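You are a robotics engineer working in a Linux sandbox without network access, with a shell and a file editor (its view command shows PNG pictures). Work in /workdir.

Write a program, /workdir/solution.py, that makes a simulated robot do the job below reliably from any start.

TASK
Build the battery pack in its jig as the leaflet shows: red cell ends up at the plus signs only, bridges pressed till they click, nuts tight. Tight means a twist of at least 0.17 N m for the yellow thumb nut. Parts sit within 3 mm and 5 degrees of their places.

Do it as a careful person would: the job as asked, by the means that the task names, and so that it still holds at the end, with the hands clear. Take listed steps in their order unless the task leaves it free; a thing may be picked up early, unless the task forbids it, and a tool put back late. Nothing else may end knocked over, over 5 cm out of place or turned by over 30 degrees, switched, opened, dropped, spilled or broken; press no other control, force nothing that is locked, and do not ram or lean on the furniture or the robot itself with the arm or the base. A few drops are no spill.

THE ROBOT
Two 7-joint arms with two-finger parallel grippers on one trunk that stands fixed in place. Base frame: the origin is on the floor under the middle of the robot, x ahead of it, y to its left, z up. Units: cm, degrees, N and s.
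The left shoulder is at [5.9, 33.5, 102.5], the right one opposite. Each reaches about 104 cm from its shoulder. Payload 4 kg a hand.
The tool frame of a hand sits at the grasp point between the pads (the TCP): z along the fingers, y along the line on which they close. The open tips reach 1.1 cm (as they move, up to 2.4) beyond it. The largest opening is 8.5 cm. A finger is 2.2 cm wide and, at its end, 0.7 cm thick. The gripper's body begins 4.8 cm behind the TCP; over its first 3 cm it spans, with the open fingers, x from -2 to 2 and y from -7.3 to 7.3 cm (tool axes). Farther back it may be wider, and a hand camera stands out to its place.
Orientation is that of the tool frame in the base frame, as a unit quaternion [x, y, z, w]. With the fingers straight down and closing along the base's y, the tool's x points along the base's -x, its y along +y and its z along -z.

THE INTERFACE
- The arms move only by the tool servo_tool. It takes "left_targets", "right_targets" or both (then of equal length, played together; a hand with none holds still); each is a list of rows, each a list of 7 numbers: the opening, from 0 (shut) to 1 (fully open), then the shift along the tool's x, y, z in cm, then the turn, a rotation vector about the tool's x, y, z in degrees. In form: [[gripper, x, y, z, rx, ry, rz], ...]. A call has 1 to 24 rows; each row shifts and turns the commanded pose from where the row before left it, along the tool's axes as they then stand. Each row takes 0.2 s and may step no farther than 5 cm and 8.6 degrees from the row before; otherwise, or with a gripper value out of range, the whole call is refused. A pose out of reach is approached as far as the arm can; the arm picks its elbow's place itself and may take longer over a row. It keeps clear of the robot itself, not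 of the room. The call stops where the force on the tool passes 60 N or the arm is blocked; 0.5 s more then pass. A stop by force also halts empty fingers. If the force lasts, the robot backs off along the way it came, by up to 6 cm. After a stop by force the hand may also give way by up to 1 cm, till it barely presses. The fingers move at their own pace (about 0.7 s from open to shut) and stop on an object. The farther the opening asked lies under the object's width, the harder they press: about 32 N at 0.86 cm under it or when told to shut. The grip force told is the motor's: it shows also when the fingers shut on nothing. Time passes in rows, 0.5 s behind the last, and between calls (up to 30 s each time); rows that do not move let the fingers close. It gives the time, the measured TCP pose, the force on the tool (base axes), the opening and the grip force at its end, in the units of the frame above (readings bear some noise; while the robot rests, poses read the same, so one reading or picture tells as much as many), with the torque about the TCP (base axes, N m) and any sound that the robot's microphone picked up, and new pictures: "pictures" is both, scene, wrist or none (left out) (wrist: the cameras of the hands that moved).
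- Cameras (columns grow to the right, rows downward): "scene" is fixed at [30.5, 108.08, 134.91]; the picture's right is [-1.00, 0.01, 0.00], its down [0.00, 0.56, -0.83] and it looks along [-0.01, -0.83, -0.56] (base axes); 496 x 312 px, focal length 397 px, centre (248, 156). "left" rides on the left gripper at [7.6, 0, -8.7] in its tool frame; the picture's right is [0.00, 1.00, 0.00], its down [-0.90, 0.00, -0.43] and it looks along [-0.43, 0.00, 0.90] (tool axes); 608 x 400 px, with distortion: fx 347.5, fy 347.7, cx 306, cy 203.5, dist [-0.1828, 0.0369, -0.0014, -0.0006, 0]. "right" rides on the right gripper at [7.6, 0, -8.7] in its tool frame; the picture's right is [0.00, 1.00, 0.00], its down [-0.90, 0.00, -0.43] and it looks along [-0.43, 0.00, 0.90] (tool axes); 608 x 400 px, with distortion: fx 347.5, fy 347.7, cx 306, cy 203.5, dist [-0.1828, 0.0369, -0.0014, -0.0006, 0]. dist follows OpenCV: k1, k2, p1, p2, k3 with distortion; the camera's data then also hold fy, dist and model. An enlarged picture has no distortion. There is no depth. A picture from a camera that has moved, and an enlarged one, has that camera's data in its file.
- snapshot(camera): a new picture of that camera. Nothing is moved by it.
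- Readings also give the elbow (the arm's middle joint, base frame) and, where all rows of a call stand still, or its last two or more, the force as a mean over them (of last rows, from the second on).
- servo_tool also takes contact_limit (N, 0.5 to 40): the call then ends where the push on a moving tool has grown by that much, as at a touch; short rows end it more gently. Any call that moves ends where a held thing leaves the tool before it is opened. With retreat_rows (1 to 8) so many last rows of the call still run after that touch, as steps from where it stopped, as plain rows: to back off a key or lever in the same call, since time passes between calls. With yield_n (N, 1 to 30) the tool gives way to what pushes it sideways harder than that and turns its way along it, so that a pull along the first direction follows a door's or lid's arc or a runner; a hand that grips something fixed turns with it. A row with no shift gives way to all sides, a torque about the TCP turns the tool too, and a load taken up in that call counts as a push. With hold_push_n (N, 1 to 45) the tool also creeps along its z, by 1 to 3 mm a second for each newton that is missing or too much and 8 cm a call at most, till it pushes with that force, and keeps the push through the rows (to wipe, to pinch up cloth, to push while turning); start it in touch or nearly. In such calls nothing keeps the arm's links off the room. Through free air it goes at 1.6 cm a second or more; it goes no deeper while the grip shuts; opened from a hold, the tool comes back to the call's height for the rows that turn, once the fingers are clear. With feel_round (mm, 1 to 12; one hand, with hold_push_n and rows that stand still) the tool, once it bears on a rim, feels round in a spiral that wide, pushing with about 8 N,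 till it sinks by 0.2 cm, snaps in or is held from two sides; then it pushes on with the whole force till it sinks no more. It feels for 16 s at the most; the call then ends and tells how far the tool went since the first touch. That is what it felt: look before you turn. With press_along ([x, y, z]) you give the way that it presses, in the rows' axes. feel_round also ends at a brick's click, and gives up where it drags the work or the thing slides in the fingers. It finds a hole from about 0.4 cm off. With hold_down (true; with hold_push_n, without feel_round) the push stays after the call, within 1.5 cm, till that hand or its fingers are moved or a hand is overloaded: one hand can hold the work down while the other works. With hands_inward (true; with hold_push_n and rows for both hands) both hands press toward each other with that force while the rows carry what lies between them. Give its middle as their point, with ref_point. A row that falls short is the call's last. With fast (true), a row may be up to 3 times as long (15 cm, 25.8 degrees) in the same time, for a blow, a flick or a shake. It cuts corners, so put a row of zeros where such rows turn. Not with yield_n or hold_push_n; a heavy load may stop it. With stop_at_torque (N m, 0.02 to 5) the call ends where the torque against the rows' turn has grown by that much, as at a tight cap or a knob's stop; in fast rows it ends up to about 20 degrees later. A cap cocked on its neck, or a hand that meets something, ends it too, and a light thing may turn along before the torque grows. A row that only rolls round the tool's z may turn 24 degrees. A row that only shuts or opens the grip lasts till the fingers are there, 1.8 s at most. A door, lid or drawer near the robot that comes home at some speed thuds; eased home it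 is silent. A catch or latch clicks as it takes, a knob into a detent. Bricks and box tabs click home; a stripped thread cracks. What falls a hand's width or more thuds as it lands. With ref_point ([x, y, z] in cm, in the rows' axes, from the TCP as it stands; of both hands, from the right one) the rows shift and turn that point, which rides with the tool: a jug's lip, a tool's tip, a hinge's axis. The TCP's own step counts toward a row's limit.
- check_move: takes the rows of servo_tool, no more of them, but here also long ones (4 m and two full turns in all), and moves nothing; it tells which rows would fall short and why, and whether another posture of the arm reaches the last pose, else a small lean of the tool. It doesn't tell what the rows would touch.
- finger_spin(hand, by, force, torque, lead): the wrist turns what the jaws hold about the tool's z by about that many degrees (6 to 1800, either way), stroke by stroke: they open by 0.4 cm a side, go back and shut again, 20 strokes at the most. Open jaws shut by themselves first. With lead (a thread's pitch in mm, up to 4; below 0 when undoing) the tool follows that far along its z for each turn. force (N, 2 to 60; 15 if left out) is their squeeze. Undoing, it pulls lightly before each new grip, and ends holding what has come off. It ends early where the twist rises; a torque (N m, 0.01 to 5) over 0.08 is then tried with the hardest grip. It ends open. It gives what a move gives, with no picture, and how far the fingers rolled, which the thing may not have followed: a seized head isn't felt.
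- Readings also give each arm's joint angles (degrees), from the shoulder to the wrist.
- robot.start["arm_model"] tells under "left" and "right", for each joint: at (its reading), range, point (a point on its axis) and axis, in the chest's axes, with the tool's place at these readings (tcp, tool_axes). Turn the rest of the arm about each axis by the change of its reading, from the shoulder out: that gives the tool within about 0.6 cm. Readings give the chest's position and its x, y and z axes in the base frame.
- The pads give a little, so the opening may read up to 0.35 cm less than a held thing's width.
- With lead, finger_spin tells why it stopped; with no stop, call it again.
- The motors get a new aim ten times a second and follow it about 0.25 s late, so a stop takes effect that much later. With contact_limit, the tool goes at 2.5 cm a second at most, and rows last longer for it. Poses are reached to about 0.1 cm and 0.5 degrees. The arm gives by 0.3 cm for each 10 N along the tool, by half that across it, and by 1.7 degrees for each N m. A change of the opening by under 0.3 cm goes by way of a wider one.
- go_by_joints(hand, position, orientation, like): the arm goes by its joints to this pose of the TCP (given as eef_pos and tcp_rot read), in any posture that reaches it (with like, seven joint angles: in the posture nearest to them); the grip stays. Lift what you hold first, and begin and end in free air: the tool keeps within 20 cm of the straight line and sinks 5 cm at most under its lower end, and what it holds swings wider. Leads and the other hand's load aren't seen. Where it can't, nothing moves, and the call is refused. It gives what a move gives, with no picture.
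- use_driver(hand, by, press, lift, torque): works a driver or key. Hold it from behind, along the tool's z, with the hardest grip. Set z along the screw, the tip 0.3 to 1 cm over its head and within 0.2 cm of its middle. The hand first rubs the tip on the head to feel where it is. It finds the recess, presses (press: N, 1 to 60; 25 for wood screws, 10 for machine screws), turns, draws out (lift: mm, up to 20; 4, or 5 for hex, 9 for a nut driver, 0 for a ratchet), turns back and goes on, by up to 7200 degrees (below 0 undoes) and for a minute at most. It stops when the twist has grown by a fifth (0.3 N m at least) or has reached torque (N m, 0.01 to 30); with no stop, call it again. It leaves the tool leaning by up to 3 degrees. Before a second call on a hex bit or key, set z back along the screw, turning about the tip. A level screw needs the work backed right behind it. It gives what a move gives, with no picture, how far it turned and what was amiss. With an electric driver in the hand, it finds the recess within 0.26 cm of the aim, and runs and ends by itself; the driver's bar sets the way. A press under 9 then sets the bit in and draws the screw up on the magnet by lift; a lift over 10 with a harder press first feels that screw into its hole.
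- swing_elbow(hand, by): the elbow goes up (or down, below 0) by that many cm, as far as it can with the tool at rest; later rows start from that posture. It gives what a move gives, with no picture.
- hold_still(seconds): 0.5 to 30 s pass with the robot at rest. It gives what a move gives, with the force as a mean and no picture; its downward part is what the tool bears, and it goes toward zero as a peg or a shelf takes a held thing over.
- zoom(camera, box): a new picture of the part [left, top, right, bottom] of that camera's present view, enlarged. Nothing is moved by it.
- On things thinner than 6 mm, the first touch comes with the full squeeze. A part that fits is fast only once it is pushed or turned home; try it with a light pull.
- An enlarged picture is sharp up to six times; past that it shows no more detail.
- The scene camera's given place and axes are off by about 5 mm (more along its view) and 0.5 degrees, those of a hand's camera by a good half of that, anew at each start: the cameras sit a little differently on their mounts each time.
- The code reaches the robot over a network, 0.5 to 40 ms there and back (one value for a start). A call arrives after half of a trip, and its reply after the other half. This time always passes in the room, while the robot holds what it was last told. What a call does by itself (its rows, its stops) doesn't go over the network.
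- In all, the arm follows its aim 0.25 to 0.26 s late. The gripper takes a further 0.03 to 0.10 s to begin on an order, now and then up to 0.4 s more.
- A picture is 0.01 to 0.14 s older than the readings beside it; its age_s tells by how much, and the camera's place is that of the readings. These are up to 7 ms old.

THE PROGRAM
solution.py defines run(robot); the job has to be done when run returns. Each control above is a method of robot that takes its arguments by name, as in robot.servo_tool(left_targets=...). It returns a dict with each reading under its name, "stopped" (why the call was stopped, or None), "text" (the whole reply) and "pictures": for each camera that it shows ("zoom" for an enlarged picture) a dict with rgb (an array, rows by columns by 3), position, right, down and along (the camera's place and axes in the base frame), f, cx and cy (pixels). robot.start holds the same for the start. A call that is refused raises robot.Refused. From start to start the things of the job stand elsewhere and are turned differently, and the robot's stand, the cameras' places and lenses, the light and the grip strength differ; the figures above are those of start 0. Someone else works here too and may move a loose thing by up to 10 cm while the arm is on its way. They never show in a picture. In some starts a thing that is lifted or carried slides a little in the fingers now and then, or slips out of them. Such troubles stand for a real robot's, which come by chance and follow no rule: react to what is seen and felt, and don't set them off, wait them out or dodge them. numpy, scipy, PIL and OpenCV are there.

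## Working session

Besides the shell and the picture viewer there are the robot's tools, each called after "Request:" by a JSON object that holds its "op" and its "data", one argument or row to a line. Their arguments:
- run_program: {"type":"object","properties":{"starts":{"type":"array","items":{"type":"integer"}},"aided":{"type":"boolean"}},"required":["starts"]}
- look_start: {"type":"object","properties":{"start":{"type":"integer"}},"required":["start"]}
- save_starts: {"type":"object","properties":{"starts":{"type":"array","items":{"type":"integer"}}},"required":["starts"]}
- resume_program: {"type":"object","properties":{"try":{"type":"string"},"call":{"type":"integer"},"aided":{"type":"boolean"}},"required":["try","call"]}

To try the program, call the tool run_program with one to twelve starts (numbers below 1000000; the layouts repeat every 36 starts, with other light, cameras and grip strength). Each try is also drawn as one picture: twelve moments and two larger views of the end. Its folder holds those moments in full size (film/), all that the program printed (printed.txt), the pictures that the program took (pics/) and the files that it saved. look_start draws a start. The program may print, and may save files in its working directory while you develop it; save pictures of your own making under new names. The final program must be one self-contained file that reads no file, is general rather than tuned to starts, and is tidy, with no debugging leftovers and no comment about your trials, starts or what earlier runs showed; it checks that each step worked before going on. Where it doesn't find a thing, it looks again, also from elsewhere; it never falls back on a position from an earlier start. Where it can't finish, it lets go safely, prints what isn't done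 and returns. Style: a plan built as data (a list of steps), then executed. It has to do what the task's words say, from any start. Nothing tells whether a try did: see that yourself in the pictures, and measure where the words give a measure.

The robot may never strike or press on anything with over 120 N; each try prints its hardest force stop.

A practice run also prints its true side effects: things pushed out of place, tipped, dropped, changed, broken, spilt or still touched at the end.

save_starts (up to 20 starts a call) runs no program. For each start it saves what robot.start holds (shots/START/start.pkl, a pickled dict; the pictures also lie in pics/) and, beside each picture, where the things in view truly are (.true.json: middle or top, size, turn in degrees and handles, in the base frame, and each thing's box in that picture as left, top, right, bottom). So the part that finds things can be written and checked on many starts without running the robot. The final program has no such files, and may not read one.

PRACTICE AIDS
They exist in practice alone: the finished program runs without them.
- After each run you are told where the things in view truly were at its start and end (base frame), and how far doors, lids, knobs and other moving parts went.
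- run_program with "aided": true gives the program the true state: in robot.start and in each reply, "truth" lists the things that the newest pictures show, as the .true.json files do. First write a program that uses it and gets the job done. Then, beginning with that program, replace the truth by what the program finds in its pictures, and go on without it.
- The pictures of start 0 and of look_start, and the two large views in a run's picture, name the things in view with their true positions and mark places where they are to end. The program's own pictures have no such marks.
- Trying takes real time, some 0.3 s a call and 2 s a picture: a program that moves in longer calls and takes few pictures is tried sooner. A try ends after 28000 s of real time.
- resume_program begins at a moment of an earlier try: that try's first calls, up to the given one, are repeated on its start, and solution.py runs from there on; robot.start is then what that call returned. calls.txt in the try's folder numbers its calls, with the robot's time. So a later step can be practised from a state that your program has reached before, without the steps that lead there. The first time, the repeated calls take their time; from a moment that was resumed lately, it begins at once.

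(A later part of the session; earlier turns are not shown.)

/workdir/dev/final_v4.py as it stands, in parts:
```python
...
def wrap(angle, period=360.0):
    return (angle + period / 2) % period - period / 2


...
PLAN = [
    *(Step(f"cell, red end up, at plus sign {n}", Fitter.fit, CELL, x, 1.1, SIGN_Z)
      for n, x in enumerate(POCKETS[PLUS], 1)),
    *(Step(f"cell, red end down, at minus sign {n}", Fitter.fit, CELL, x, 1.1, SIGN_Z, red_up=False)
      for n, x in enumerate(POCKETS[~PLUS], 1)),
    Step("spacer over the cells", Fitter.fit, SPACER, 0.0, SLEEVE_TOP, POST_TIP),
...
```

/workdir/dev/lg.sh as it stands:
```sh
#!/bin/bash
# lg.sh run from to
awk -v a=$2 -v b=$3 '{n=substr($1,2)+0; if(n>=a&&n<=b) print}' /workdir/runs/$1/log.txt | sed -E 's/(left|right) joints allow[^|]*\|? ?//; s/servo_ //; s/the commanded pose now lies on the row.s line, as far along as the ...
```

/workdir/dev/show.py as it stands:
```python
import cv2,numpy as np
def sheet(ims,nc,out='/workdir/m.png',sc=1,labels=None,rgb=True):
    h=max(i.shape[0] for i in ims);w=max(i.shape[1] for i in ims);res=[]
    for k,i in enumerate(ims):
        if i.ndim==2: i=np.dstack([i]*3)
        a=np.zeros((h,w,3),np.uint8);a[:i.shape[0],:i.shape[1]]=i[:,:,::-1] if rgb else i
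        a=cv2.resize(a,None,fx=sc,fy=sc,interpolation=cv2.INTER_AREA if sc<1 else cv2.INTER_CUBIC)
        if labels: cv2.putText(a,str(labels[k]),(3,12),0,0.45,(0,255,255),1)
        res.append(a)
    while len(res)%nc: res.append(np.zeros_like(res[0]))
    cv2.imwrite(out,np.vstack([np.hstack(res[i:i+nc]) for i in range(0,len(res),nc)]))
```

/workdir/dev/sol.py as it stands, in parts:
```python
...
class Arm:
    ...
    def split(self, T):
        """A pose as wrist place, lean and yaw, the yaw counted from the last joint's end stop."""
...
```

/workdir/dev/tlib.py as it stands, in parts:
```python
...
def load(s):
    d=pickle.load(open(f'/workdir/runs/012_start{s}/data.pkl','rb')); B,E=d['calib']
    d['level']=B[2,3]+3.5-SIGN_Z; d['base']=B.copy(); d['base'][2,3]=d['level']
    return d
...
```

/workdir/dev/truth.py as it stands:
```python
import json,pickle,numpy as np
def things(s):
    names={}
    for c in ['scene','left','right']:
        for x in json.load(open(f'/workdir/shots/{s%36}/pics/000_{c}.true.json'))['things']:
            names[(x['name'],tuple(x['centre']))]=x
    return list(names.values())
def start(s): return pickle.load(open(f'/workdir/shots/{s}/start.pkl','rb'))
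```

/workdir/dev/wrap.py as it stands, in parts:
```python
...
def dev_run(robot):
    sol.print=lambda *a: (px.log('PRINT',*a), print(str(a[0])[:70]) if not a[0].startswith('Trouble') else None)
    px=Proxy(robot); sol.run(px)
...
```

View /workdir/m.png

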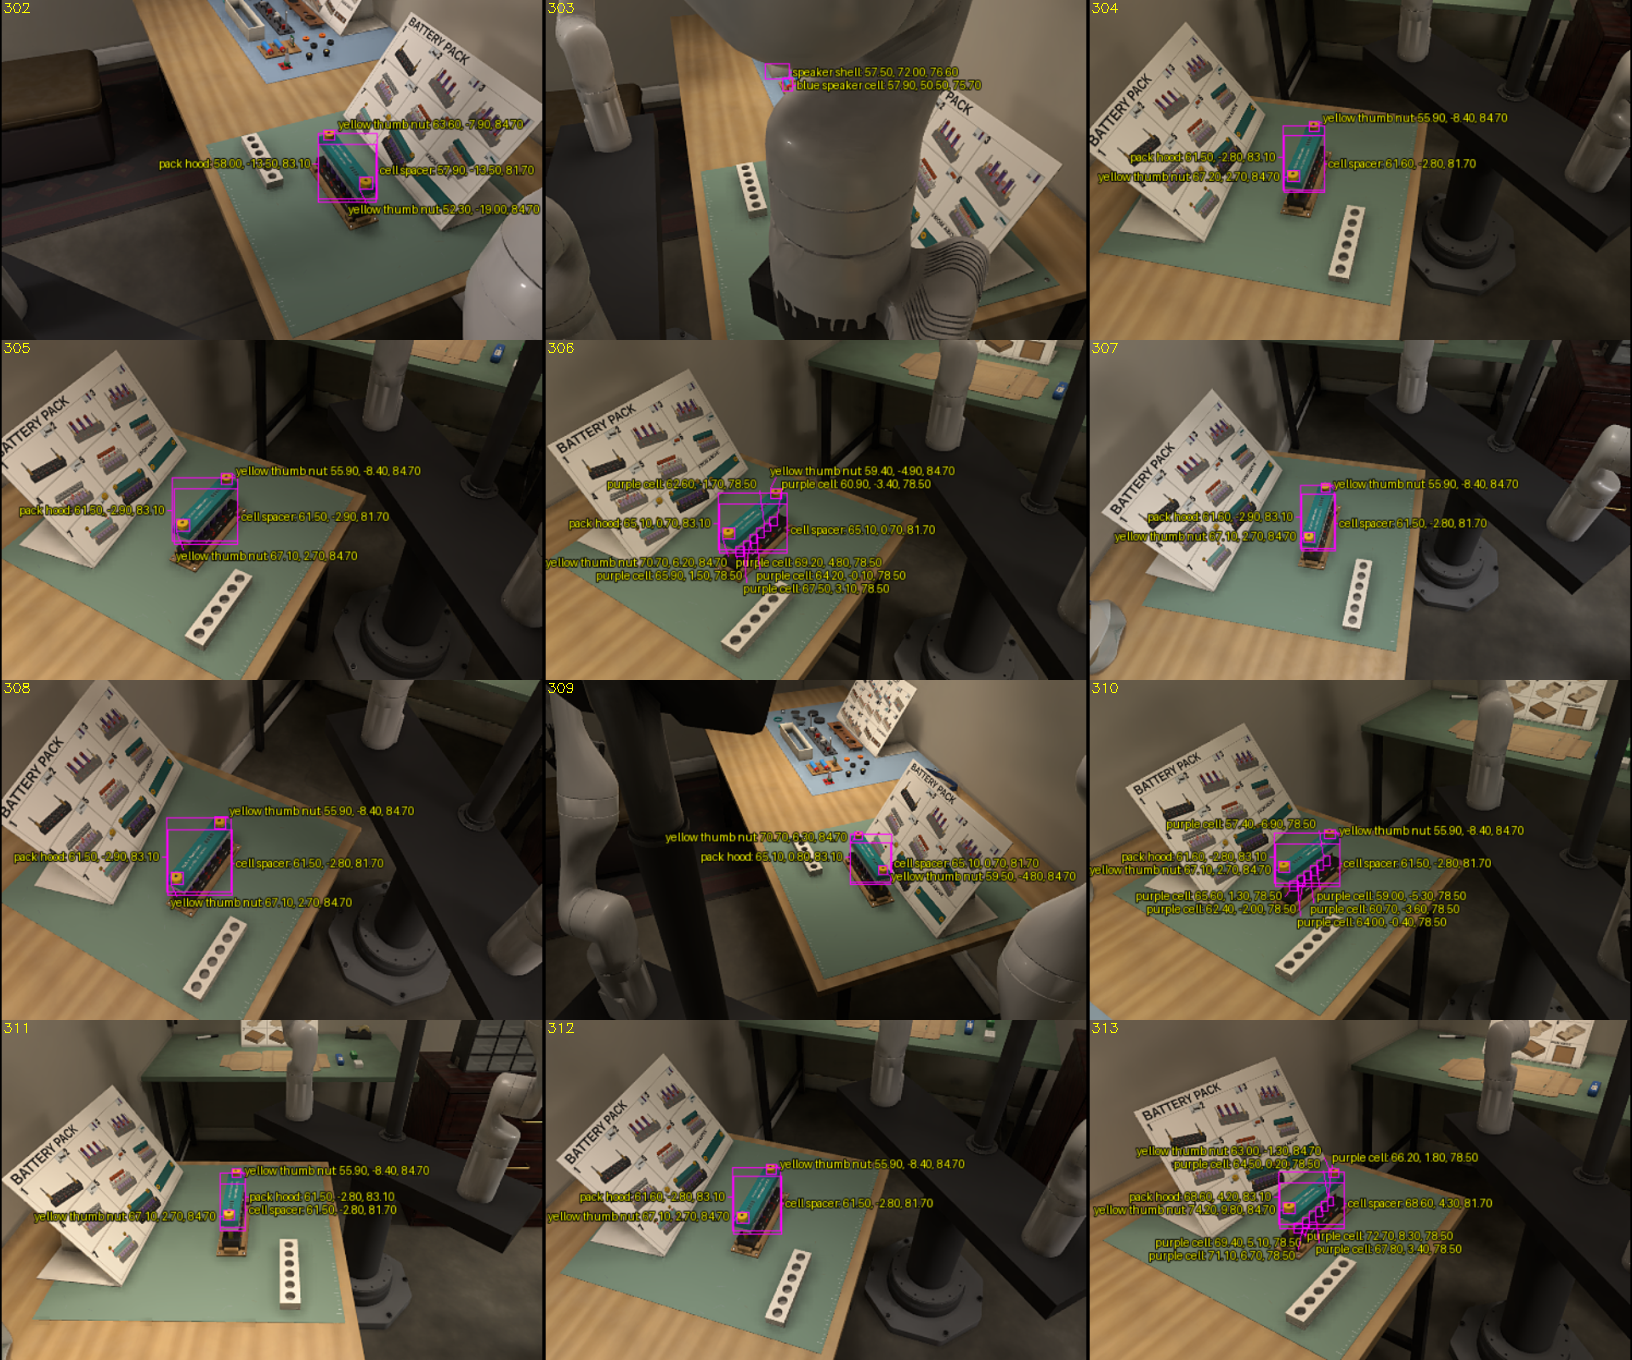

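```bash
cd /workdir; python3 - <<'E'
import sys,glob,json,os; sys.path.insert(0,'dev')
import cv2,numpy as np
from show import sheet
ims=[];L=[]
for d in sorted(glob.glob('runs/056_*')):
    P=sorted(glob.glob(d+'/pics/*.png')); z=next(i for i,p in enumerate(P) if 'zoom' in p)
    ims.append(cv2.imread(P[z-2])); L.append(d[-3:]+' '+os.path.basename(P[z-2]))
sheet(ims,3,labels=L,sc=0.85,rgb=False)
P=sorted(glob.glob('runs/056_start312/pics/*.png')); print([os.path.basename(p)[:-4] for p in P if 'zoom' in p])
E
```

```text
['201_zoom', '205_zoom', '281_zoom', '285_zoom']
```

View /workdir/m.png

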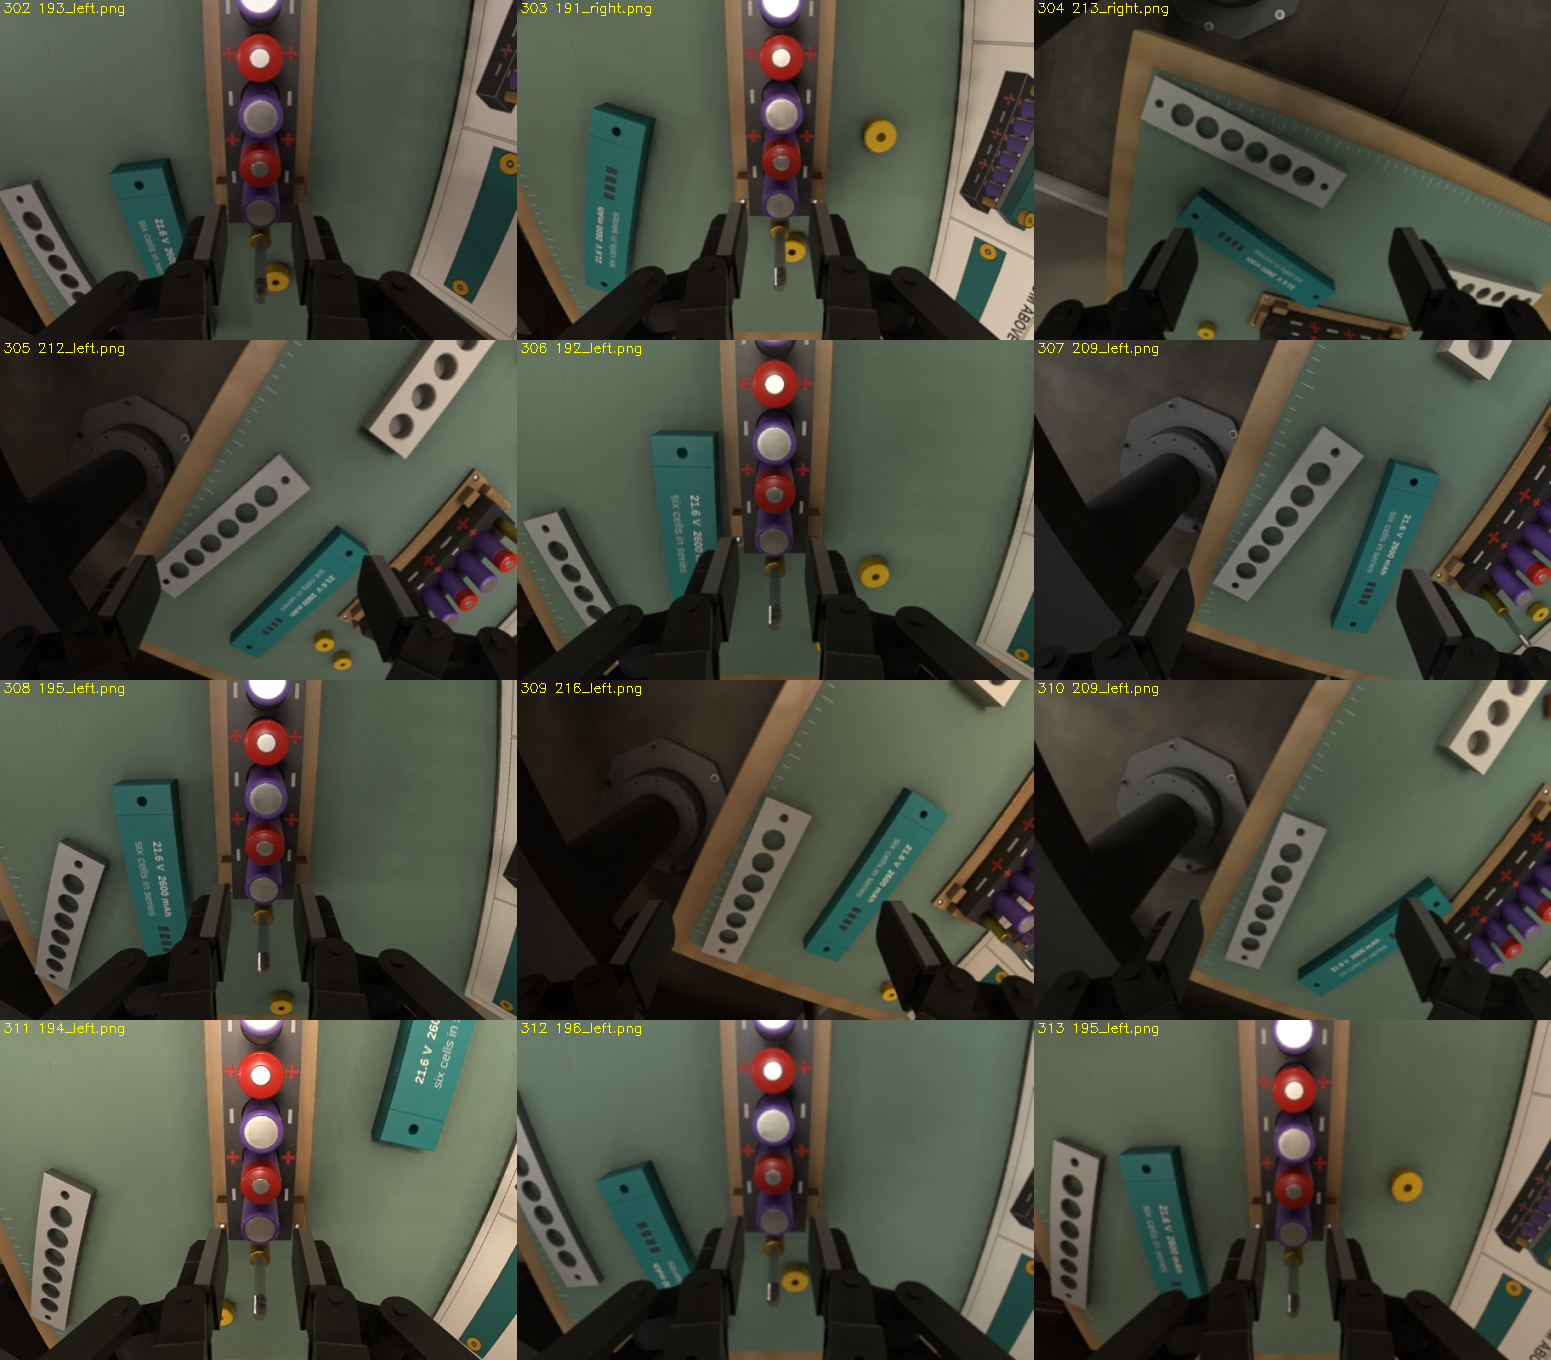

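```bash
cd /workdir; python3 - <<'E'
import sys,glob,json,os; sys.path.insert(0,'dev')
import cv2,numpy as np
from show import sheet
base={304:(61.5,-2.8),305:(61.5,-2.8),307:(61.5,-2.8),309:(65.1,0.7),310:(61.5,-2.8)}
ims=[];L=[]
for s,b in base.items():
    P=sorted(glob.glob(f'runs/056_start{s}/pics/*.png')); z=next(i for i,p in enumerate(P) if 'zoom' in p)
    for p in reversed(P[:z]):
        j=json.load(open(p[:-4]+'.json')); e=np.array(j['position'])
        if np.hypot(*(e[:2]-b))<5 and e[2]<97: ims.append(cv2.imread(p)); L.append(f'{s} '+os.path.basename(p)); break
P=[p for p in sorted(glob.glob('runs/056_start312/pics/*.png')) if 203<=int(os.path.basename(p)[:3])<=300 and 'zoom' not in p]
print([os.path.basename(p)[:-4] for p in P])
for p in P[:4]+P[-3:]: ims.append(cv2.imread(p)); L.append('312 '+os.path.basename(p))
sheet(ims,3,labels=L,sc=0.8,rgb=False)
E
```

```text
['204_left', '213_left', '221_left', '229_left', '243_left', '247_left', '250_left', '253_left', '256_left', '261_right', '264_right', '271_right', '280_right', '284_right', '292_right']
```

View /workdir/m.png

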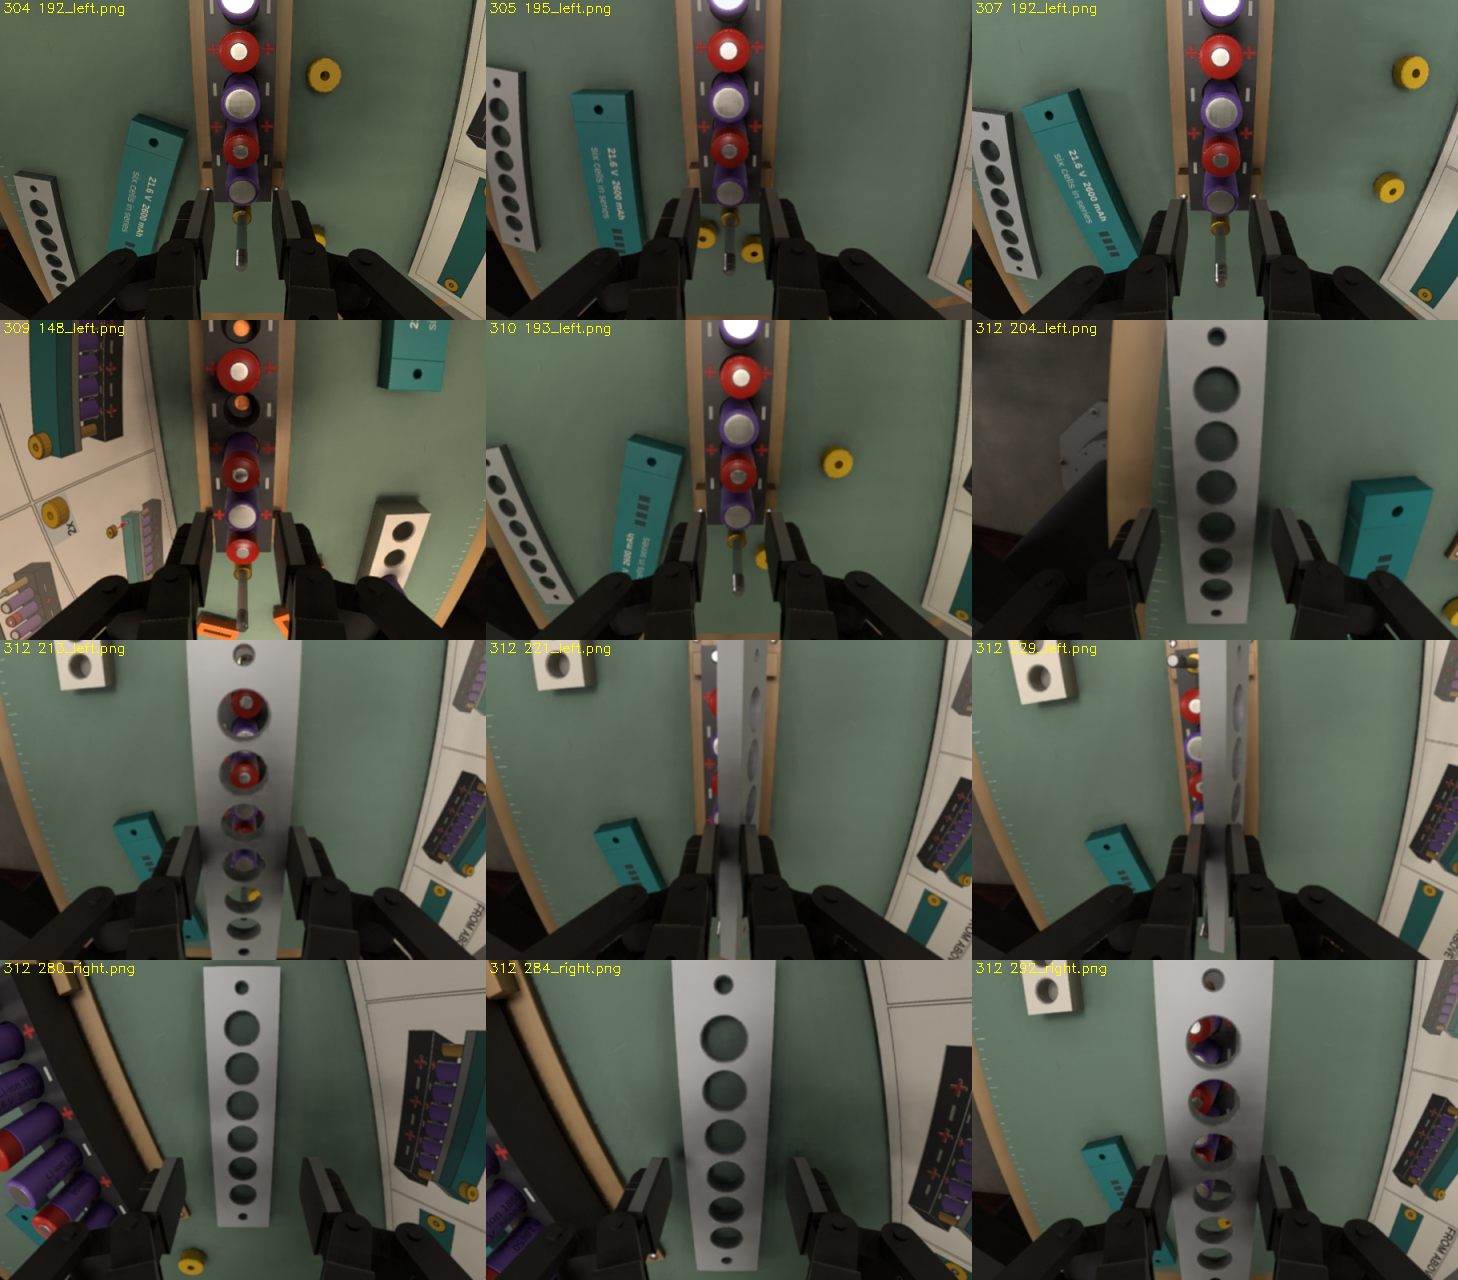

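```bash
cd /workdir; cat > solution.py <<'E'
import sys; sys.path.insert(0,'/workdir/dev')
import wrap
def run(robot):
    del wrap.sol.PLAN[7:]
    wrap.dev_run(robot)
E
```

```text
(no output)
```

Request:
{"op": "run_program", "data": {
  "starts": [312],
  "aided": true
}}

```text
start 312: the program ran to its end; ended at 294 s after 194 calls; force stops 0; side effects: none; picture: runs/057_start312/film.png
truly, at the start (base frame, cm): purple cell middle [74.5, 24.0, 77.2], turned 83.0 degrees; purple cell middle [68.2, 22.3, 77.8], turned -135.0 degrees; purple cell middle [56.6, 9.1, 77.4], turned 174.0 degrees; purple cell middle [64.3, 18.3, 77.8], turned -135.0 degrees; purple cell middle [55.8, 15.2, 77.4], turned 0.0 degrees; purple cell middle [62.3, 16.3, 77.8], turned -135.0 degrees; cell spacer middle [41.4, 5.3, 74.7], turned -126.0 degrees; pack hood middle [45.1, -6.7, 75.1], turned 59.0 degrees; link bridge middle [73.7, 16.7, 74.9], turned -111.0 degrees; link bridge middle [79.0, 1.8, 74.9], turned -101.0 degrees; link bridge middle [85.7, 10.6, 74.9], turned 91.0 degrees; yellow thumb nut middle [51.7, -14.9, 74.9], turned 6.0 degrees; yellow thumb nut middle [54.7, -29.0, 74.9], turned 94.0 degrees; pack base middle [61.5, -2.8, 79.9], turned -135.0 degrees; leaflet middle [78.4, -25.3, 87.5], turned -131.0 degrees
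truly, at the end (base frame, cm): purple cell middle [59.1, -5.2, 78.5], turned 113.0 degrees; purple cell middle [57.4, -6.9, 78.5], turned -165.0 degrees; purple cell middle [65.6, 1.3, 78.5], turned -81.0 degrees; purple cell middle [60.7, -3.6, 78.5], turned -150.0 degrees; purple cell middle [62.3, -2.0, 78.5], turned -15.0 degrees; purple cell middle [64.0, -0.4, 78.5], turned -135.0 degrees; cell spacer middle [61.5, -2.8, 81.7], turned -135.0 degrees; pack hood middle [45.1, -6.7, 75.1], turned 59.0 degrees; link bridge middle [73.7, 16.7, 74.9], turned -111.0 degrees; link bridge middle [79.0, 1.8, 74.9], turned -101.0 degrees; link bridge middle [85.7, 10.6, 74.9], turned 91.0 degrees; yellow thumb nut middle [51.7, -14.9, 74.9], turned 6.0 degrees; yellow thumb nut middle [54.7, -29.0, 74.9], turned 94.0 degrees
The pack is built.
```

```bash
cd /workdir; cp dev/final_v4.py solution.py; r=$(ls runs | tail -1); echo $r; dev/lg.sh $r 205 242 M 235 | grep -v "LOAD slid\|LOAD full\|snapshot"
```

```text
057_start312
```

```bash
cd /workdir; sed -n 205,242p runs/056_start312/calls.txt | tr '\n' ';'; cat > solution.py <<'E'
def run(robot):
    s=robot.start
    print({k:s[k] for k in s if k.startswith('left_') and 'joint' not in k and 'elbow' not in k}, s['stopped'])
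    print([l for l in s['text'].split('\n') if not l.startswith(('t:','left_','right_','chest','truth')) and 'joints allow' not in l])
    r=robot.snapshot(camera='left')
    print([(t['name'],t['centre'],t['yaw'],t['tilt']) for t in r['truth'] if t['name'] in('cell spacer','pack base')])
E
```

```text
205 361.5 s servo_tool;206 362.6 s servo_tool;207 365.1 s hold_still;208 367.9 s servo_tool;209 368.9 s hold_still;210 369.0 s snapshot;211 373.3 s servo_tool;212 374.3 s hold_still;213 374.4 s snapshot;214 377.4 s servo_tool;215 378.4 s hold_still;216 378.4 s snapshot;217 381.1 s servo_tool;218 382.1 s hold_still;219 382.1 s snapshot;220 385.1 s servo_tool;221 386.1 s hold_still;222 386.2 s snapshot;223 396.6 s servo_tool;224 401.8 s servo_tool;225 402.8 s hold_still;226 402.9 s snapshot;227 405.4 s servo_tool;228 406.4 s hold_still;229 406.4 s snapshot;230 407.6 s servo_tool;231 408.7 s servo_tool;232 409.7 s servo_tool;233 411.0 s servo_tool;234 415.1 s servo_tool;235 416.2 s hold_still;236 416.2 s snapshot;237 417.6 s servo_tool;238 418.6 s servo_tool;239 420.3 s servo_tool;240 421.3 s servo_tool;241 422.2 s servo_tool;242 424.6 s servo_tool;
```

Request:
{"op": "resume_program", "data": {
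  "try": "056_start312",
  "call": 216,
  "aided": true
}}

```text
start 312: the program ran to its end; ended at 379 s after 1 calls; force stops 0; side effects: none; picture: runs/058_start312/film.png
truly, at the start (base frame, cm): purple cell middle [74.5, 24.0, 77.2], turned 83.0 degrees; purple cell middle [68.2, 22.3, 77.8], turned -135.0 degrees; purple cell middle [56.6, 9.1, 77.4], turned 174.0 degrees; purple cell middle [64.3, 18.3, 77.8], turned -135.0 degrees; purple cell middle [55.8, 15.2, 77.4], turned 0.0 degrees; purple cell middle [62.3, 16.3, 77.8], turned -135.0 degrees; cell spacer middle [41.4, 5.3, 74.7], turned -126.0 degrees; pack hood middle [45.1, -6.7, 75.1], turned 59.0 degrees; link bridge middle [73.7, 16.7, 74.9], turned -111.0 degrees; link bridge middle [79.0, 1.8, 74.9], turned -101.0 degrees; link bridge middle [85.7, 10.6, 74.9], turned 91.0 degrees; yellow thumb nut middle [51.7, -14.9, 74.9], turned 6.0 degrees; yellow thumb nut middle [54.7, -29.0, 74.9], turned 94.0 degrees; pack base middle [61.5, -2.8, 79.9], turned -135.0 degrees; leaflet middle [78.4, -25.3, 87.5], turned -131.0 degrees
truly, at the end (base frame, cm): purple cell middle [58.7, -4.9, 78.8], turned 102.0 degrees; purple cell middle [57.1, -6.5, 78.8], turned -169.0 degrees; purple cell middle [65.2, 1.7, 78.8], turned -78.0 degrees; purple cell middle [60.4, -3.2, 78.8], turned -146.0 degrees; purple cell middle [62.0, -1.6, 78.8], turned -11.0 degrees; purple cell middle [63.6, 0.1, 78.8], turned -146.0 degrees; cell spacer middle [62.5, -0.4, 81.4], turned -136.0 degrees; pack hood middle [45.1, -6.7, 75.1], turned 59.0 degrees; link bridge middle [73.7, 16.7, 74.9], turned -111.0 degrees; link bridge middle [79.0, 1.8, 74.9], turned -101.0 degrees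; link bridge middle [85.7, 10.6, 74.9], turned 91.0 degrees; yellow thumb nut middle [51.7, -14.9, 74.9], turned 6.0 degrees; yellow thumb nut middle [54.7, -29.0, 74.9], turned 94.0 degrees; pack base middle [61.0, -2.3, 80.2], turned -135.0 degrees; leaflet middle [78.4, -25.3, 87.5], turned -131.0 degrees
{'left_eef_pos': [61.89, -2.36, 89.57], 'left_tcp_rot': [0.862, -0.508, 0.001, 0.001], 'left_ft_force': [1.4, 0.0, 0.2], 'left_torque': [-0.02, 0.04, 0.0], 'left_finger_gap': 8.5, 'left_finger_force': 0.0} None
['taken']
[('cell spacer', [62.5, -0.4, 81.4], -136.0, 15), ('pack base', [61.0, -2.3, 80.2], -135.0, 9)]
```

Request:
{"op": "resume_program", "data": {
  "try": "056_start312",
  "call": 217,
  "aided": true
}}

```text
start 312: the program ran to its end; ended at 381 s after 1 calls; force stops 0; side effects: none; picture: runs/059_start312/film.png
truly, at the start (base frame, cm): purple cell middle [74.5, 24.0, 77.2], turned 83.0 degrees; purple cell middle [68.2, 22.3, 77.8], turned -135.0 degrees; purple cell middle [56.6, 9.1, 77.4], turned 174.0 degrees; purple cell middle [64.3, 18.3, 77.8], turned -135.0 degrees; purple cell middle [55.8, 15.2, 77.4], turned 0.0 degrees; purple cell middle [62.3, 16.3, 77.8], turned -135.0 degrees; cell spacer middle [41.4, 5.3, 74.7], turned -126.0 degrees; pack hood middle [45.1, -6.7, 75.1], turned 59.0 degrees; link bridge middle [73.7, 16.7, 74.9], turned -111.0 degrees; link bridge middle [79.0, 1.8, 74.9], turned -101.0 degrees; link bridge middle [85.7, 10.6, 74.9], turned 91.0 degrees; yellow thumb nut middle [51.7, -14.9, 74.9], turned 6.0 degrees; yellow thumb nut middle [54.7, -29.0, 74.9], turned 94.0 degrees; pack base middle [61.5, -2.8, 79.9], turned -135.0 degrees; leaflet middle [78.4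, -25.3, 87.5], turned -131.0 degrees
truly, at the end (base frame, cm): purple cell middle [58.7, -4.9, 78.8], turned 102.0 degrees; purple cell middle [57.1, -6.5, 78.8], turned -169.0 degrees; purple cell middle [65.2, 1.7, 78.8], turned -78.0 degrees; purple cell middle [60.4, -3.2, 78.8], turned -146.0 degrees; purple cell middle [62.0, -1.6, 78.8], turned -11.0 degrees; purple cell middle [63.6, 0.1, 78.8], turned -146.0 degrees; cell spacer middle [62.5, -0.4, 81.4], turned -136.0 degrees; pack hood middle [45.1, -6.7, 75.1], turned 59.0 degrees; link bridge middle [73.7, 16.7, 74.9], turned -111.0 degrees; link bridge middle [79.0, 1.8, 74.9], turned -101.0 degrees; link bridge middle [85.7, 10.6, 74.9], turned 91.0 degrees; yellow thumb nut middle [51.7, -14.9, 74.9], turned 6.0 degrees; yellow thumb nut middle [54.7, -29.0, 74.9], turned 94.0 degrees; pack base middle [61.0, -2.3, 80.2], turned -135.0 degrees; leaflet middle [78.4, -25.3, 87.5], turned -131.0 degrees
{'left_eef_pos': [63.57, 0.61, 89.6], 'left_tcp_rot': [0.999, 0.036, 0.0, 0.002], 'left_ft_force': [-0.6, 0.0, -0.3], 'left_torque': [-0.03, -0.02, -0.03], 'left_finger_gap': 8.52, 'left_finger_force': 0.0} None
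[]
[('cell spacer', [62.5, -0.4, 81.4], -136.0, 15), ('pack base', [61.0, -2.3, 80.2], -135.0, 9)]
```

```bash
cd /workdir; cp dev/final_v4.py solution.py
```

```text
(no output)
```

```bash
cd /workdir; cmp solution.py dev/final_v4.py && echo restored; wc -l runs/056_start312/calls.txt; ls runs/056_start312/pics/*.png | tail -2; grep -n zoom runs/056_start312/calls.txt; sed -n 165,205p runs/056_start312/calls.txt | sed 's/ s servo_tool//' | tr '\n' ';'; ls runs/056_start312/film; python3 - <<'E'
import sys,glob,json,os; sys.path.insert(0,'dev')
import cv2,numpy as np
from show import sheet
ims=[];L=[]
P=[p for p in sorted(glob.glob('runs/056_start312/pics/*.png')) if 240<=int(os.path.basename(p)[:3])<=275 and 'zoom' not in p]
for p in P:
    j=json.load(open(p[:-4]+'.json')); print(os.path.basename(p),np.round(j['position'],1),j.get('t'))
    ims.append(cv2.imread(p)); L.append('312 '+os.path.basename(p))
sheet(ims,4,labels=L,sc=0.62,rgb=False)
E
```

```text
restored
576 runs/056_start312/calls.txt
runs/056_start312/pics/549_right.png
runs/056_start312/pics/556_right.png
172:172 266.6 s zoom
176:176 270.1 s zoom
245:245 426.3 s zoom
249:249 430.0 s zoom
165 258.4;166 259.9;167 260.9 s hold_still;168 261.0 s snapshot;169 265.2;170 266.2 s hold_still;171 266.2 s snapshot;172 266.6 s zoom;173 268.8;174 269.8 s hold_still;175 269.8 s snapshot;176 270.1 s zoom;177 271.1;178 272.2;179 273.3;180 274.5;181 278.5;182 279.6 s hold_still;183 279.6 s snapshot;184 280.7;185 281.8;186 285.9;187 303.0;188 305.5;189 306.5 s hold_still;190 306.6 s snapshot;191 307.6;192 308.6;193 312.2;194 329.4;195 331.1;196 332.1 s hold_still;197 332.2 s snapshot;198 333.4;199 334.4;200 337.8;201 354.9;202 357.4;203 358.7;204 360.5;205 361.5;00_0s.png
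01_46s.png
02_70s.png
03_120s.png
04_172s.png
05_221s.png
06_329s.png
07_418s.png
08_572s.png
09_789s.png
10_877s.png
11_978s.png
243_left.png [ 71.7  -4.  107.9] None
247_left.png [52.6 -7.2 98.4] None
250_left.png [65.6 -9.  98.4] None
253_left.png [71.1  1.2 98.4] None
256_left.png [62.4 10.9 98.5] None
261_right.png [66.2  7.8 97.6] None
264_right.png [66.5  7.  93.5] None
271_right.png [71.6 -8.8 88.8] None
```

View /workdir/m.png

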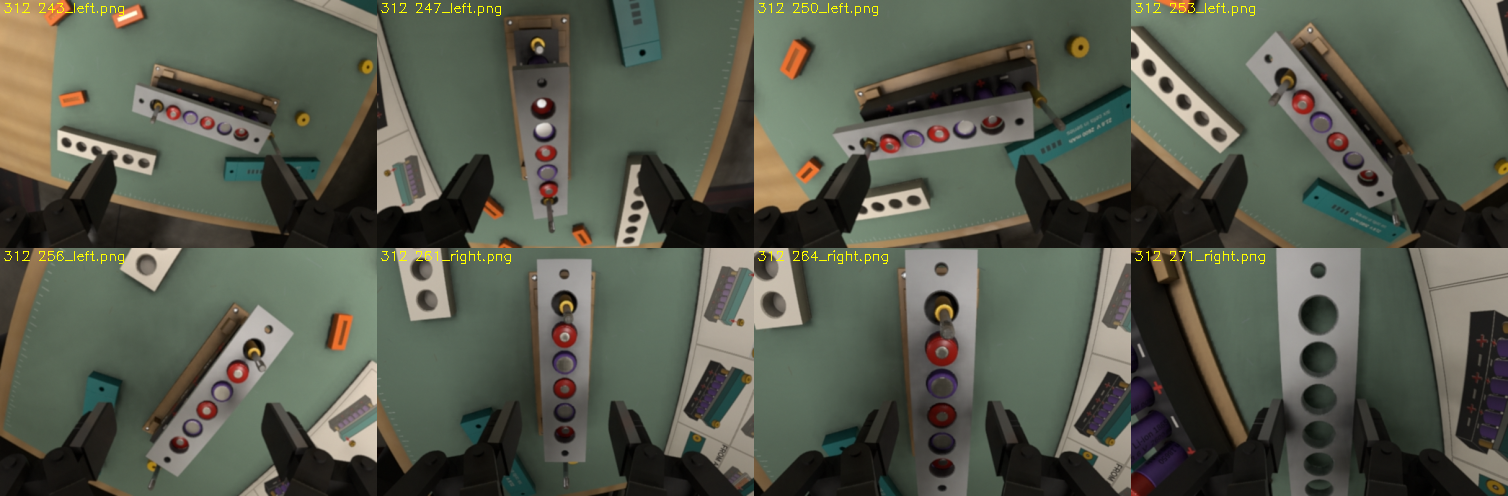

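```bash
cd /workdir
cat > solution.py <<'E'
def run(robot):
    s=robot.start
    print({k[5:]:s[k] for k in s if k.startswith('left_') and 'joint' not in k and 'elbow' not in k and 'rot' not in k}, s['stopped'])
    print([l for l in s['text'].split('\n') if not l.startswith(('t:','left_','right_','chest','truth')) and 'joints allow' not in l])
    r=robot.snapshot(camera='scene')
    print([(t['name'],t['centre'],t['yaw'],t['tilt']) for t in r['truth'] if t['name'] in('cell spacer','pack base')])
E
```

```text
(no output)
```

Request:
{"op": "resume_program", "data": {
  "try": "056_start312",
  "call": 186,
  "aided": true
}}

```text
start 312: the program ran to its end; ended at 286 s after 1 calls; force stops 0; side effects: pack comb is still touched; picture: runs/060_start312/film.png
truly, at the start (base frame, cm): purple cell middle [74.5, 24.0, 77.2], turned 83.0 degrees; purple cell middle [68.2, 22.3, 77.8], turned -135.0 degrees; purple cell middle [56.6, 9.1, 77.4], turned 174.0 degrees; purple cell middle [64.3, 18.3, 77.8], turned -135.0 degrees; purple cell middle [55.8, 15.2, 77.4], turned 0.0 degrees; purple cell middle [62.3, 16.3, 77.8], turned -135.0 degrees; cell spacer middle [41.4, 5.3, 74.7], turned -126.0 degrees; pack hood middle [45.1, -6.7, 75.1], turned 59.0 degrees; link bridge middle [73.7, 16.7, 74.9], turned -111.0 degrees; link bridge middle [79.0, 1.8, 74.9], turned -101.0 degrees; link bridge middle [85.7, 10.6, 74.9], turned 91.0 degrees; yellow thumb nut middle [51.7, -14.9, 74.9], turned 6.0 degrees; yellow thumb nut middle [54.7, -29.0, 74.9], turned 94.0 degrees; pack base middle [61.5, -2.8, 79.9], turned -135.0 degrees; leaflet middle [78.4, -25.3, 87.5], turned -131.0 degrees
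truly, at the end (base frame, cm): purple cell middle [58.8, -5.0, 78.7], turned 113.0 degrees; purple cell middle [57.2, -6.7, 78.7], turned -167.0 degrees; purple cell middle [65.3, 1.5, 78.7], turned -81.0 degrees; purple cell middle [60.5, -3.4, 78.7], turned -150.0 degrees; purple cell middle [62.1, -1.8, 78.7], turned -16.0 degrees; purple cell middle [63.7, -0.2, 78.7], turned -135.0 degrees; cell spacer middle [62.0, -3.3, 81.3], turned -135.0 degrees; pack hood middle [45.1, -6.7, 75.1], turned 59.0 degrees; link bridge middle [73.7, 16.7, 74.9], turned -111.0 degrees; link bridge middle [79.0, 1.8, 74.9], turned -101.0 degrees; link bridge middle [85.7, 10.6, 74.9], turned 91.0 degrees; yellow thumb nut middle [51.7, -14.9, 74.9], turned 6.0 degrees; yellow thumb nut middle [54.7, -29.0, 74.9], turned 94.0 degrees; pack base middle [61.2, -2.5, 80.1], turned -135.0 degrees; leaflet middle [78.4, -25.3, 87.5], turned -131.0 degrees
{'eef_pos': [61.53, -2.95, 85.22], 'ft_force': [0.0, -1.1, 0.0], 'torque': [-0.03, -0.05, -0.03], 'finger_gap': 1.08, 'finger_force': 26.8} stopped in row 18 (left hand): the force on the tool changed by as much as was asked; the commanded pose now lies on the row's line, as far along as the tool got
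["stopped in row 18 (left hand): the force on the tool changed by as much as was asked; the commanded pose now lies on the row's line, as far along as the tool got"]
[('cell spacer', [62.0, -3.3, 81.3], -135.0, 69), ('pack base', [61.2, -2.5, 80.1], -135.0, 6)]
```

Request:
{"op": "resume_program", "data": {
  "try": "056_start312",
  "call": 187,
  "aided": true
}}

```text
start 312: the program ran to its end; ended at 303 s after 1 calls; force stops 0; side effects: pack comb is still touched; picture: runs/061_start312/film.png
truly, at the start (base frame, cm): purple cell middle [74.5, 24.0, 77.2], turned 83.0 degrees; purple cell middle [68.2, 22.3, 77.8], turned -135.0 degrees; purple cell middle [56.6, 9.1, 77.4], turned 174.0 degrees; purple cell middle [64.3, 18.3, 77.8], turned -135.0 degrees; purple cell middle [55.8, 15.2, 77.4], turned 0.0 degrees; purple cell middle [62.3, 16.3, 77.8], turned -135.0 degrees; cell spacer middle [41.4, 5.3, 74.7], turned -126.0 degrees; pack hood middle [45.1, -6.7, 75.1], turned 59.0 degrees; link bridge middle [73.7, 16.7, 74.9], turned -111.0 degrees; link bridge middle [79.0, 1.8, 74.9], turned -101.0 degrees; link bridge middle [85.7, 10.6, 74.9], turned 91.0 degrees; yellow thumb nut middle [51.7, -14.9, 74.9], turned 6.0 degrees; yellow thumb nut middle [54.7, -29.0, 74.9], turned 94.0 degrees; pack base middle [61.5, -2.8, 79.9], turned -135.0 degrees; leaflet middle [78.4, -25.3, 87.5], turned -131.0 degrees
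truly, at the end (base frame, cm): purple cell middle [59.0, -5.1, 78.6], turned 112.0 degrees; purple cell middle [57.3, -6.7, 78.6], turned -170.0 degrees; purple cell middle [65.5, 1.4, 78.6], turned -80.0 degrees; purple cell middle [60.6, -3.5, 78.6], turned -149.0 degrees; purple cell middle [62.2, -1.8, 78.6], turned -15.0 degrees; purple cell middle [63.9, -0.2, 78.6], turned -136.0 degrees; cell spacer middle [62.3, -3.5, 81.1], turned -135.0 degrees; pack hood middle [45.1, -6.7, 75.1], turned 59.0 degrees; link bridge middle [73.7, 16.7, 74.9], turned -111.0 degrees; link bridge middle [79.0, 1.8, 74.9], turned -101.0 degrees; link bridge middle [85.7, 10.6, 74.9], turned 91.0 degrees; yellow thumb nut middle [51.7, -14.9, 74.9], turned 6.0 degrees; yellow thumb nut middle [54.7, -29.0, 74.9], turned 94.0 degrees; pack base middle [61.4, -2.7, 80.0], turned -135.0 degrees; leaflet middle [78.4, -25.3, 87.5], turned -131.0 degrees
{'eef_pos': [61.86, -3.15, 85.06], 'ft_force': [1.7, -3.0, 6.8], 'mean force': [2.46, -2.47, 7.36], 'torque': [-0.06, 0.0, 0.09], 'finger_gap': 1.03, 'finger_force': 27.4} None
['the left tool went since the first touch: [0.27, -0.19, -0.13]']
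[('cell spacer', [62.3, -3.5, 81.1], -135.0, 70), ('pack base', [61.4, -2.7, 80.0], -135.0, 2)]
```

Request:
{"op": "resume_program", "data": {
  "try": "056_start312",
  "call": 202,
  "aided": true
}}

```text
start 312: the program ran to its end; ended at 357 s after 1 calls; force stops 0; side effects: pack comb is still touched; picture: runs/062_start312/film.png
truly, at the start (base frame, cm): purple cell middle [74.5, 24.0, 77.2], turned 83.0 degrees; purple cell middle [68.2, 22.3, 77.8], turned -135.0 degrees; purple cell middle [56.6, 9.1, 77.4], turned 174.0 degrees; purple cell middle [64.3, 18.3, 77.8], turned -135.0 degrees; purple cell middle [55.8, 15.2, 77.4], turned 0.0 degrees; purple cell middle [62.3, 16.3, 77.8], turned -135.0 degrees; cell spacer middle [41.4, 5.3, 74.7], turned -126.0 degrees; pack hood middle [45.1, -6.7, 75.1], turned 59.0 degrees; link bridge middle [73.7, 16.7, 74.9], turned -111.0 degrees; link bridge middle [79.0, 1.8, 74.9], turned -101.0 degrees; link bridge middle [85.7, 10.6, 74.9], turned 91.0 degrees; yellow thumb nut middle [51.7, -14.9, 74.9], turned 6.0 degrees; yellow thumb nut middle [54.7, -29.0, 74.9], turned 94.0 degrees; pack base middle [61.5, -2.8, 79.9], turned -135.0 degrees; leaflet middle [78.4, -25.3, 87.5], turned -131.0 degrees
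truly, at the end (base frame, cm): purple cell middle [59.0, -5.2, 78.7], turned 103.0 degrees; purple cell middle [57.4, -6.8, 78.7], turned -169.0 degrees; purple cell middle [65.5, 1.4, 78.7], turned -79.0 degrees; purple cell middle [60.7, -3.5, 78.7], turned -146.0 degrees; purple cell middle [62.3, -1.9, 78.7], turned -11.0 degrees; purple cell middle [63.9, -0.3, 78.7], turned -146.0 degrees; cell spacer middle [61.9, -3.0, 84.4], turned -135.0 degrees; pack hood middle [45.1, -6.7, 75.1], turned 59.0 degrees; link bridge middle [73.7, 16.7, 74.9], turned -111.0 degrees; link bridge middle [79.0, 1.8, 74.9], turned -101.0 degrees; link bridge middle [85.7, 10.6, 74.9], turned 91.0 degrees; yellow thumb nut middle [51.7, -14.9, 74.9], turned 6.0 degrees; yellow thumb nut middle [54.7, -29.0, 74.9], turned 94.0 degrees; pack base middle [61.3, -2.6, 80.1], turned -135.0 degrees; leaflet middle [78.4, -25.3, 87.5], turned -131.0 degrees
{'eef_pos': [61.51, -2.7, 88.45], 'ft_force': [-0.5, -0.3, -0.1], 'torque': [0.0, -0.01, -0.03], 'finger_gap': 1.08, 'finger_force': 26.8} None
[]
[('cell spacer', [61.9, -3.0, 84.4], -135.0, 75), ('pack base', [61.3, -2.6, 80.1], -135.0, 4)]
```

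```bash
cd /workdir; cp dev/final_v4.py solution.py
```

```text
(no output)
```

```bash
cd /workdir; python3 - <<'E'
import glob,re,collections
import numpy as np
dev=[]
for d in sorted(glob.glob('runs/05[1-3]_*')+glob.glob('runs/04[04]_*')+glob.glob('runs/034_*')):
    held=None
    for l in open(d+'/log.txt'):
        m=re.match(r'\[(\d+) \d+s\] (\S*) ([lr]) servo_.* g ([\d.-]+) ',l)
        if 'TROUBLE' in l and ('slipped' in l or 'missed' in l): held=None
        if not m: continue
        n,who,side,g=m.groups(); g=float(g)
        if who.endswith('take>grip'): held=(side,g); continue
        if 'let_go' in who: held=None
        if held and side==held[0] and 'left the tool' not in l and g>0.8: dev.append((abs(g-held[1]),d[5:],n,who,held[1],g))
print(len(dev),np.percentile([x[0] for x in dev],(50,99,99.9)))
for x in sorted(dev,reverse=True)[:8]: print(round(x[0],2),*x[1:])
E
ls runs/057_start312/state_*
```

```text
6116 [0.   0.06 0.24]
2.1 051_start250 296 take 4.01 1.91
2.06 044_start228 299 take 4.01 1.95
0.96 044_start231 756 withdraw>travel 1.99 1.03
0.96 044_start231 754 withdraw>recover 1.99 1.03
0.96 044_start231 753 withdraw>recover>grip 1.99 1.03
0.71 044_start236 177 take 4.0 3.29
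0.24 040_start160 590 put 4.51 4.27
0.24 040_start160 589 put 4.51 4.27
runs/057_start312/state_0_stepprepare.pkl
runs/057_start312/state_107_step3.pkl
runs/057_start312/state_127_step4.pkl
runs/057_start312/state_147_step5.pkl
runs/057_start312/state_168_step6.pkl
runs/057_start312/state_190_stepwithdraw.pkl
runs/057_start312/state_44_step0.pkl
runs/057_start312/state_65_step1.pkl
runs/057_start312/state_85_step2.pkl
```

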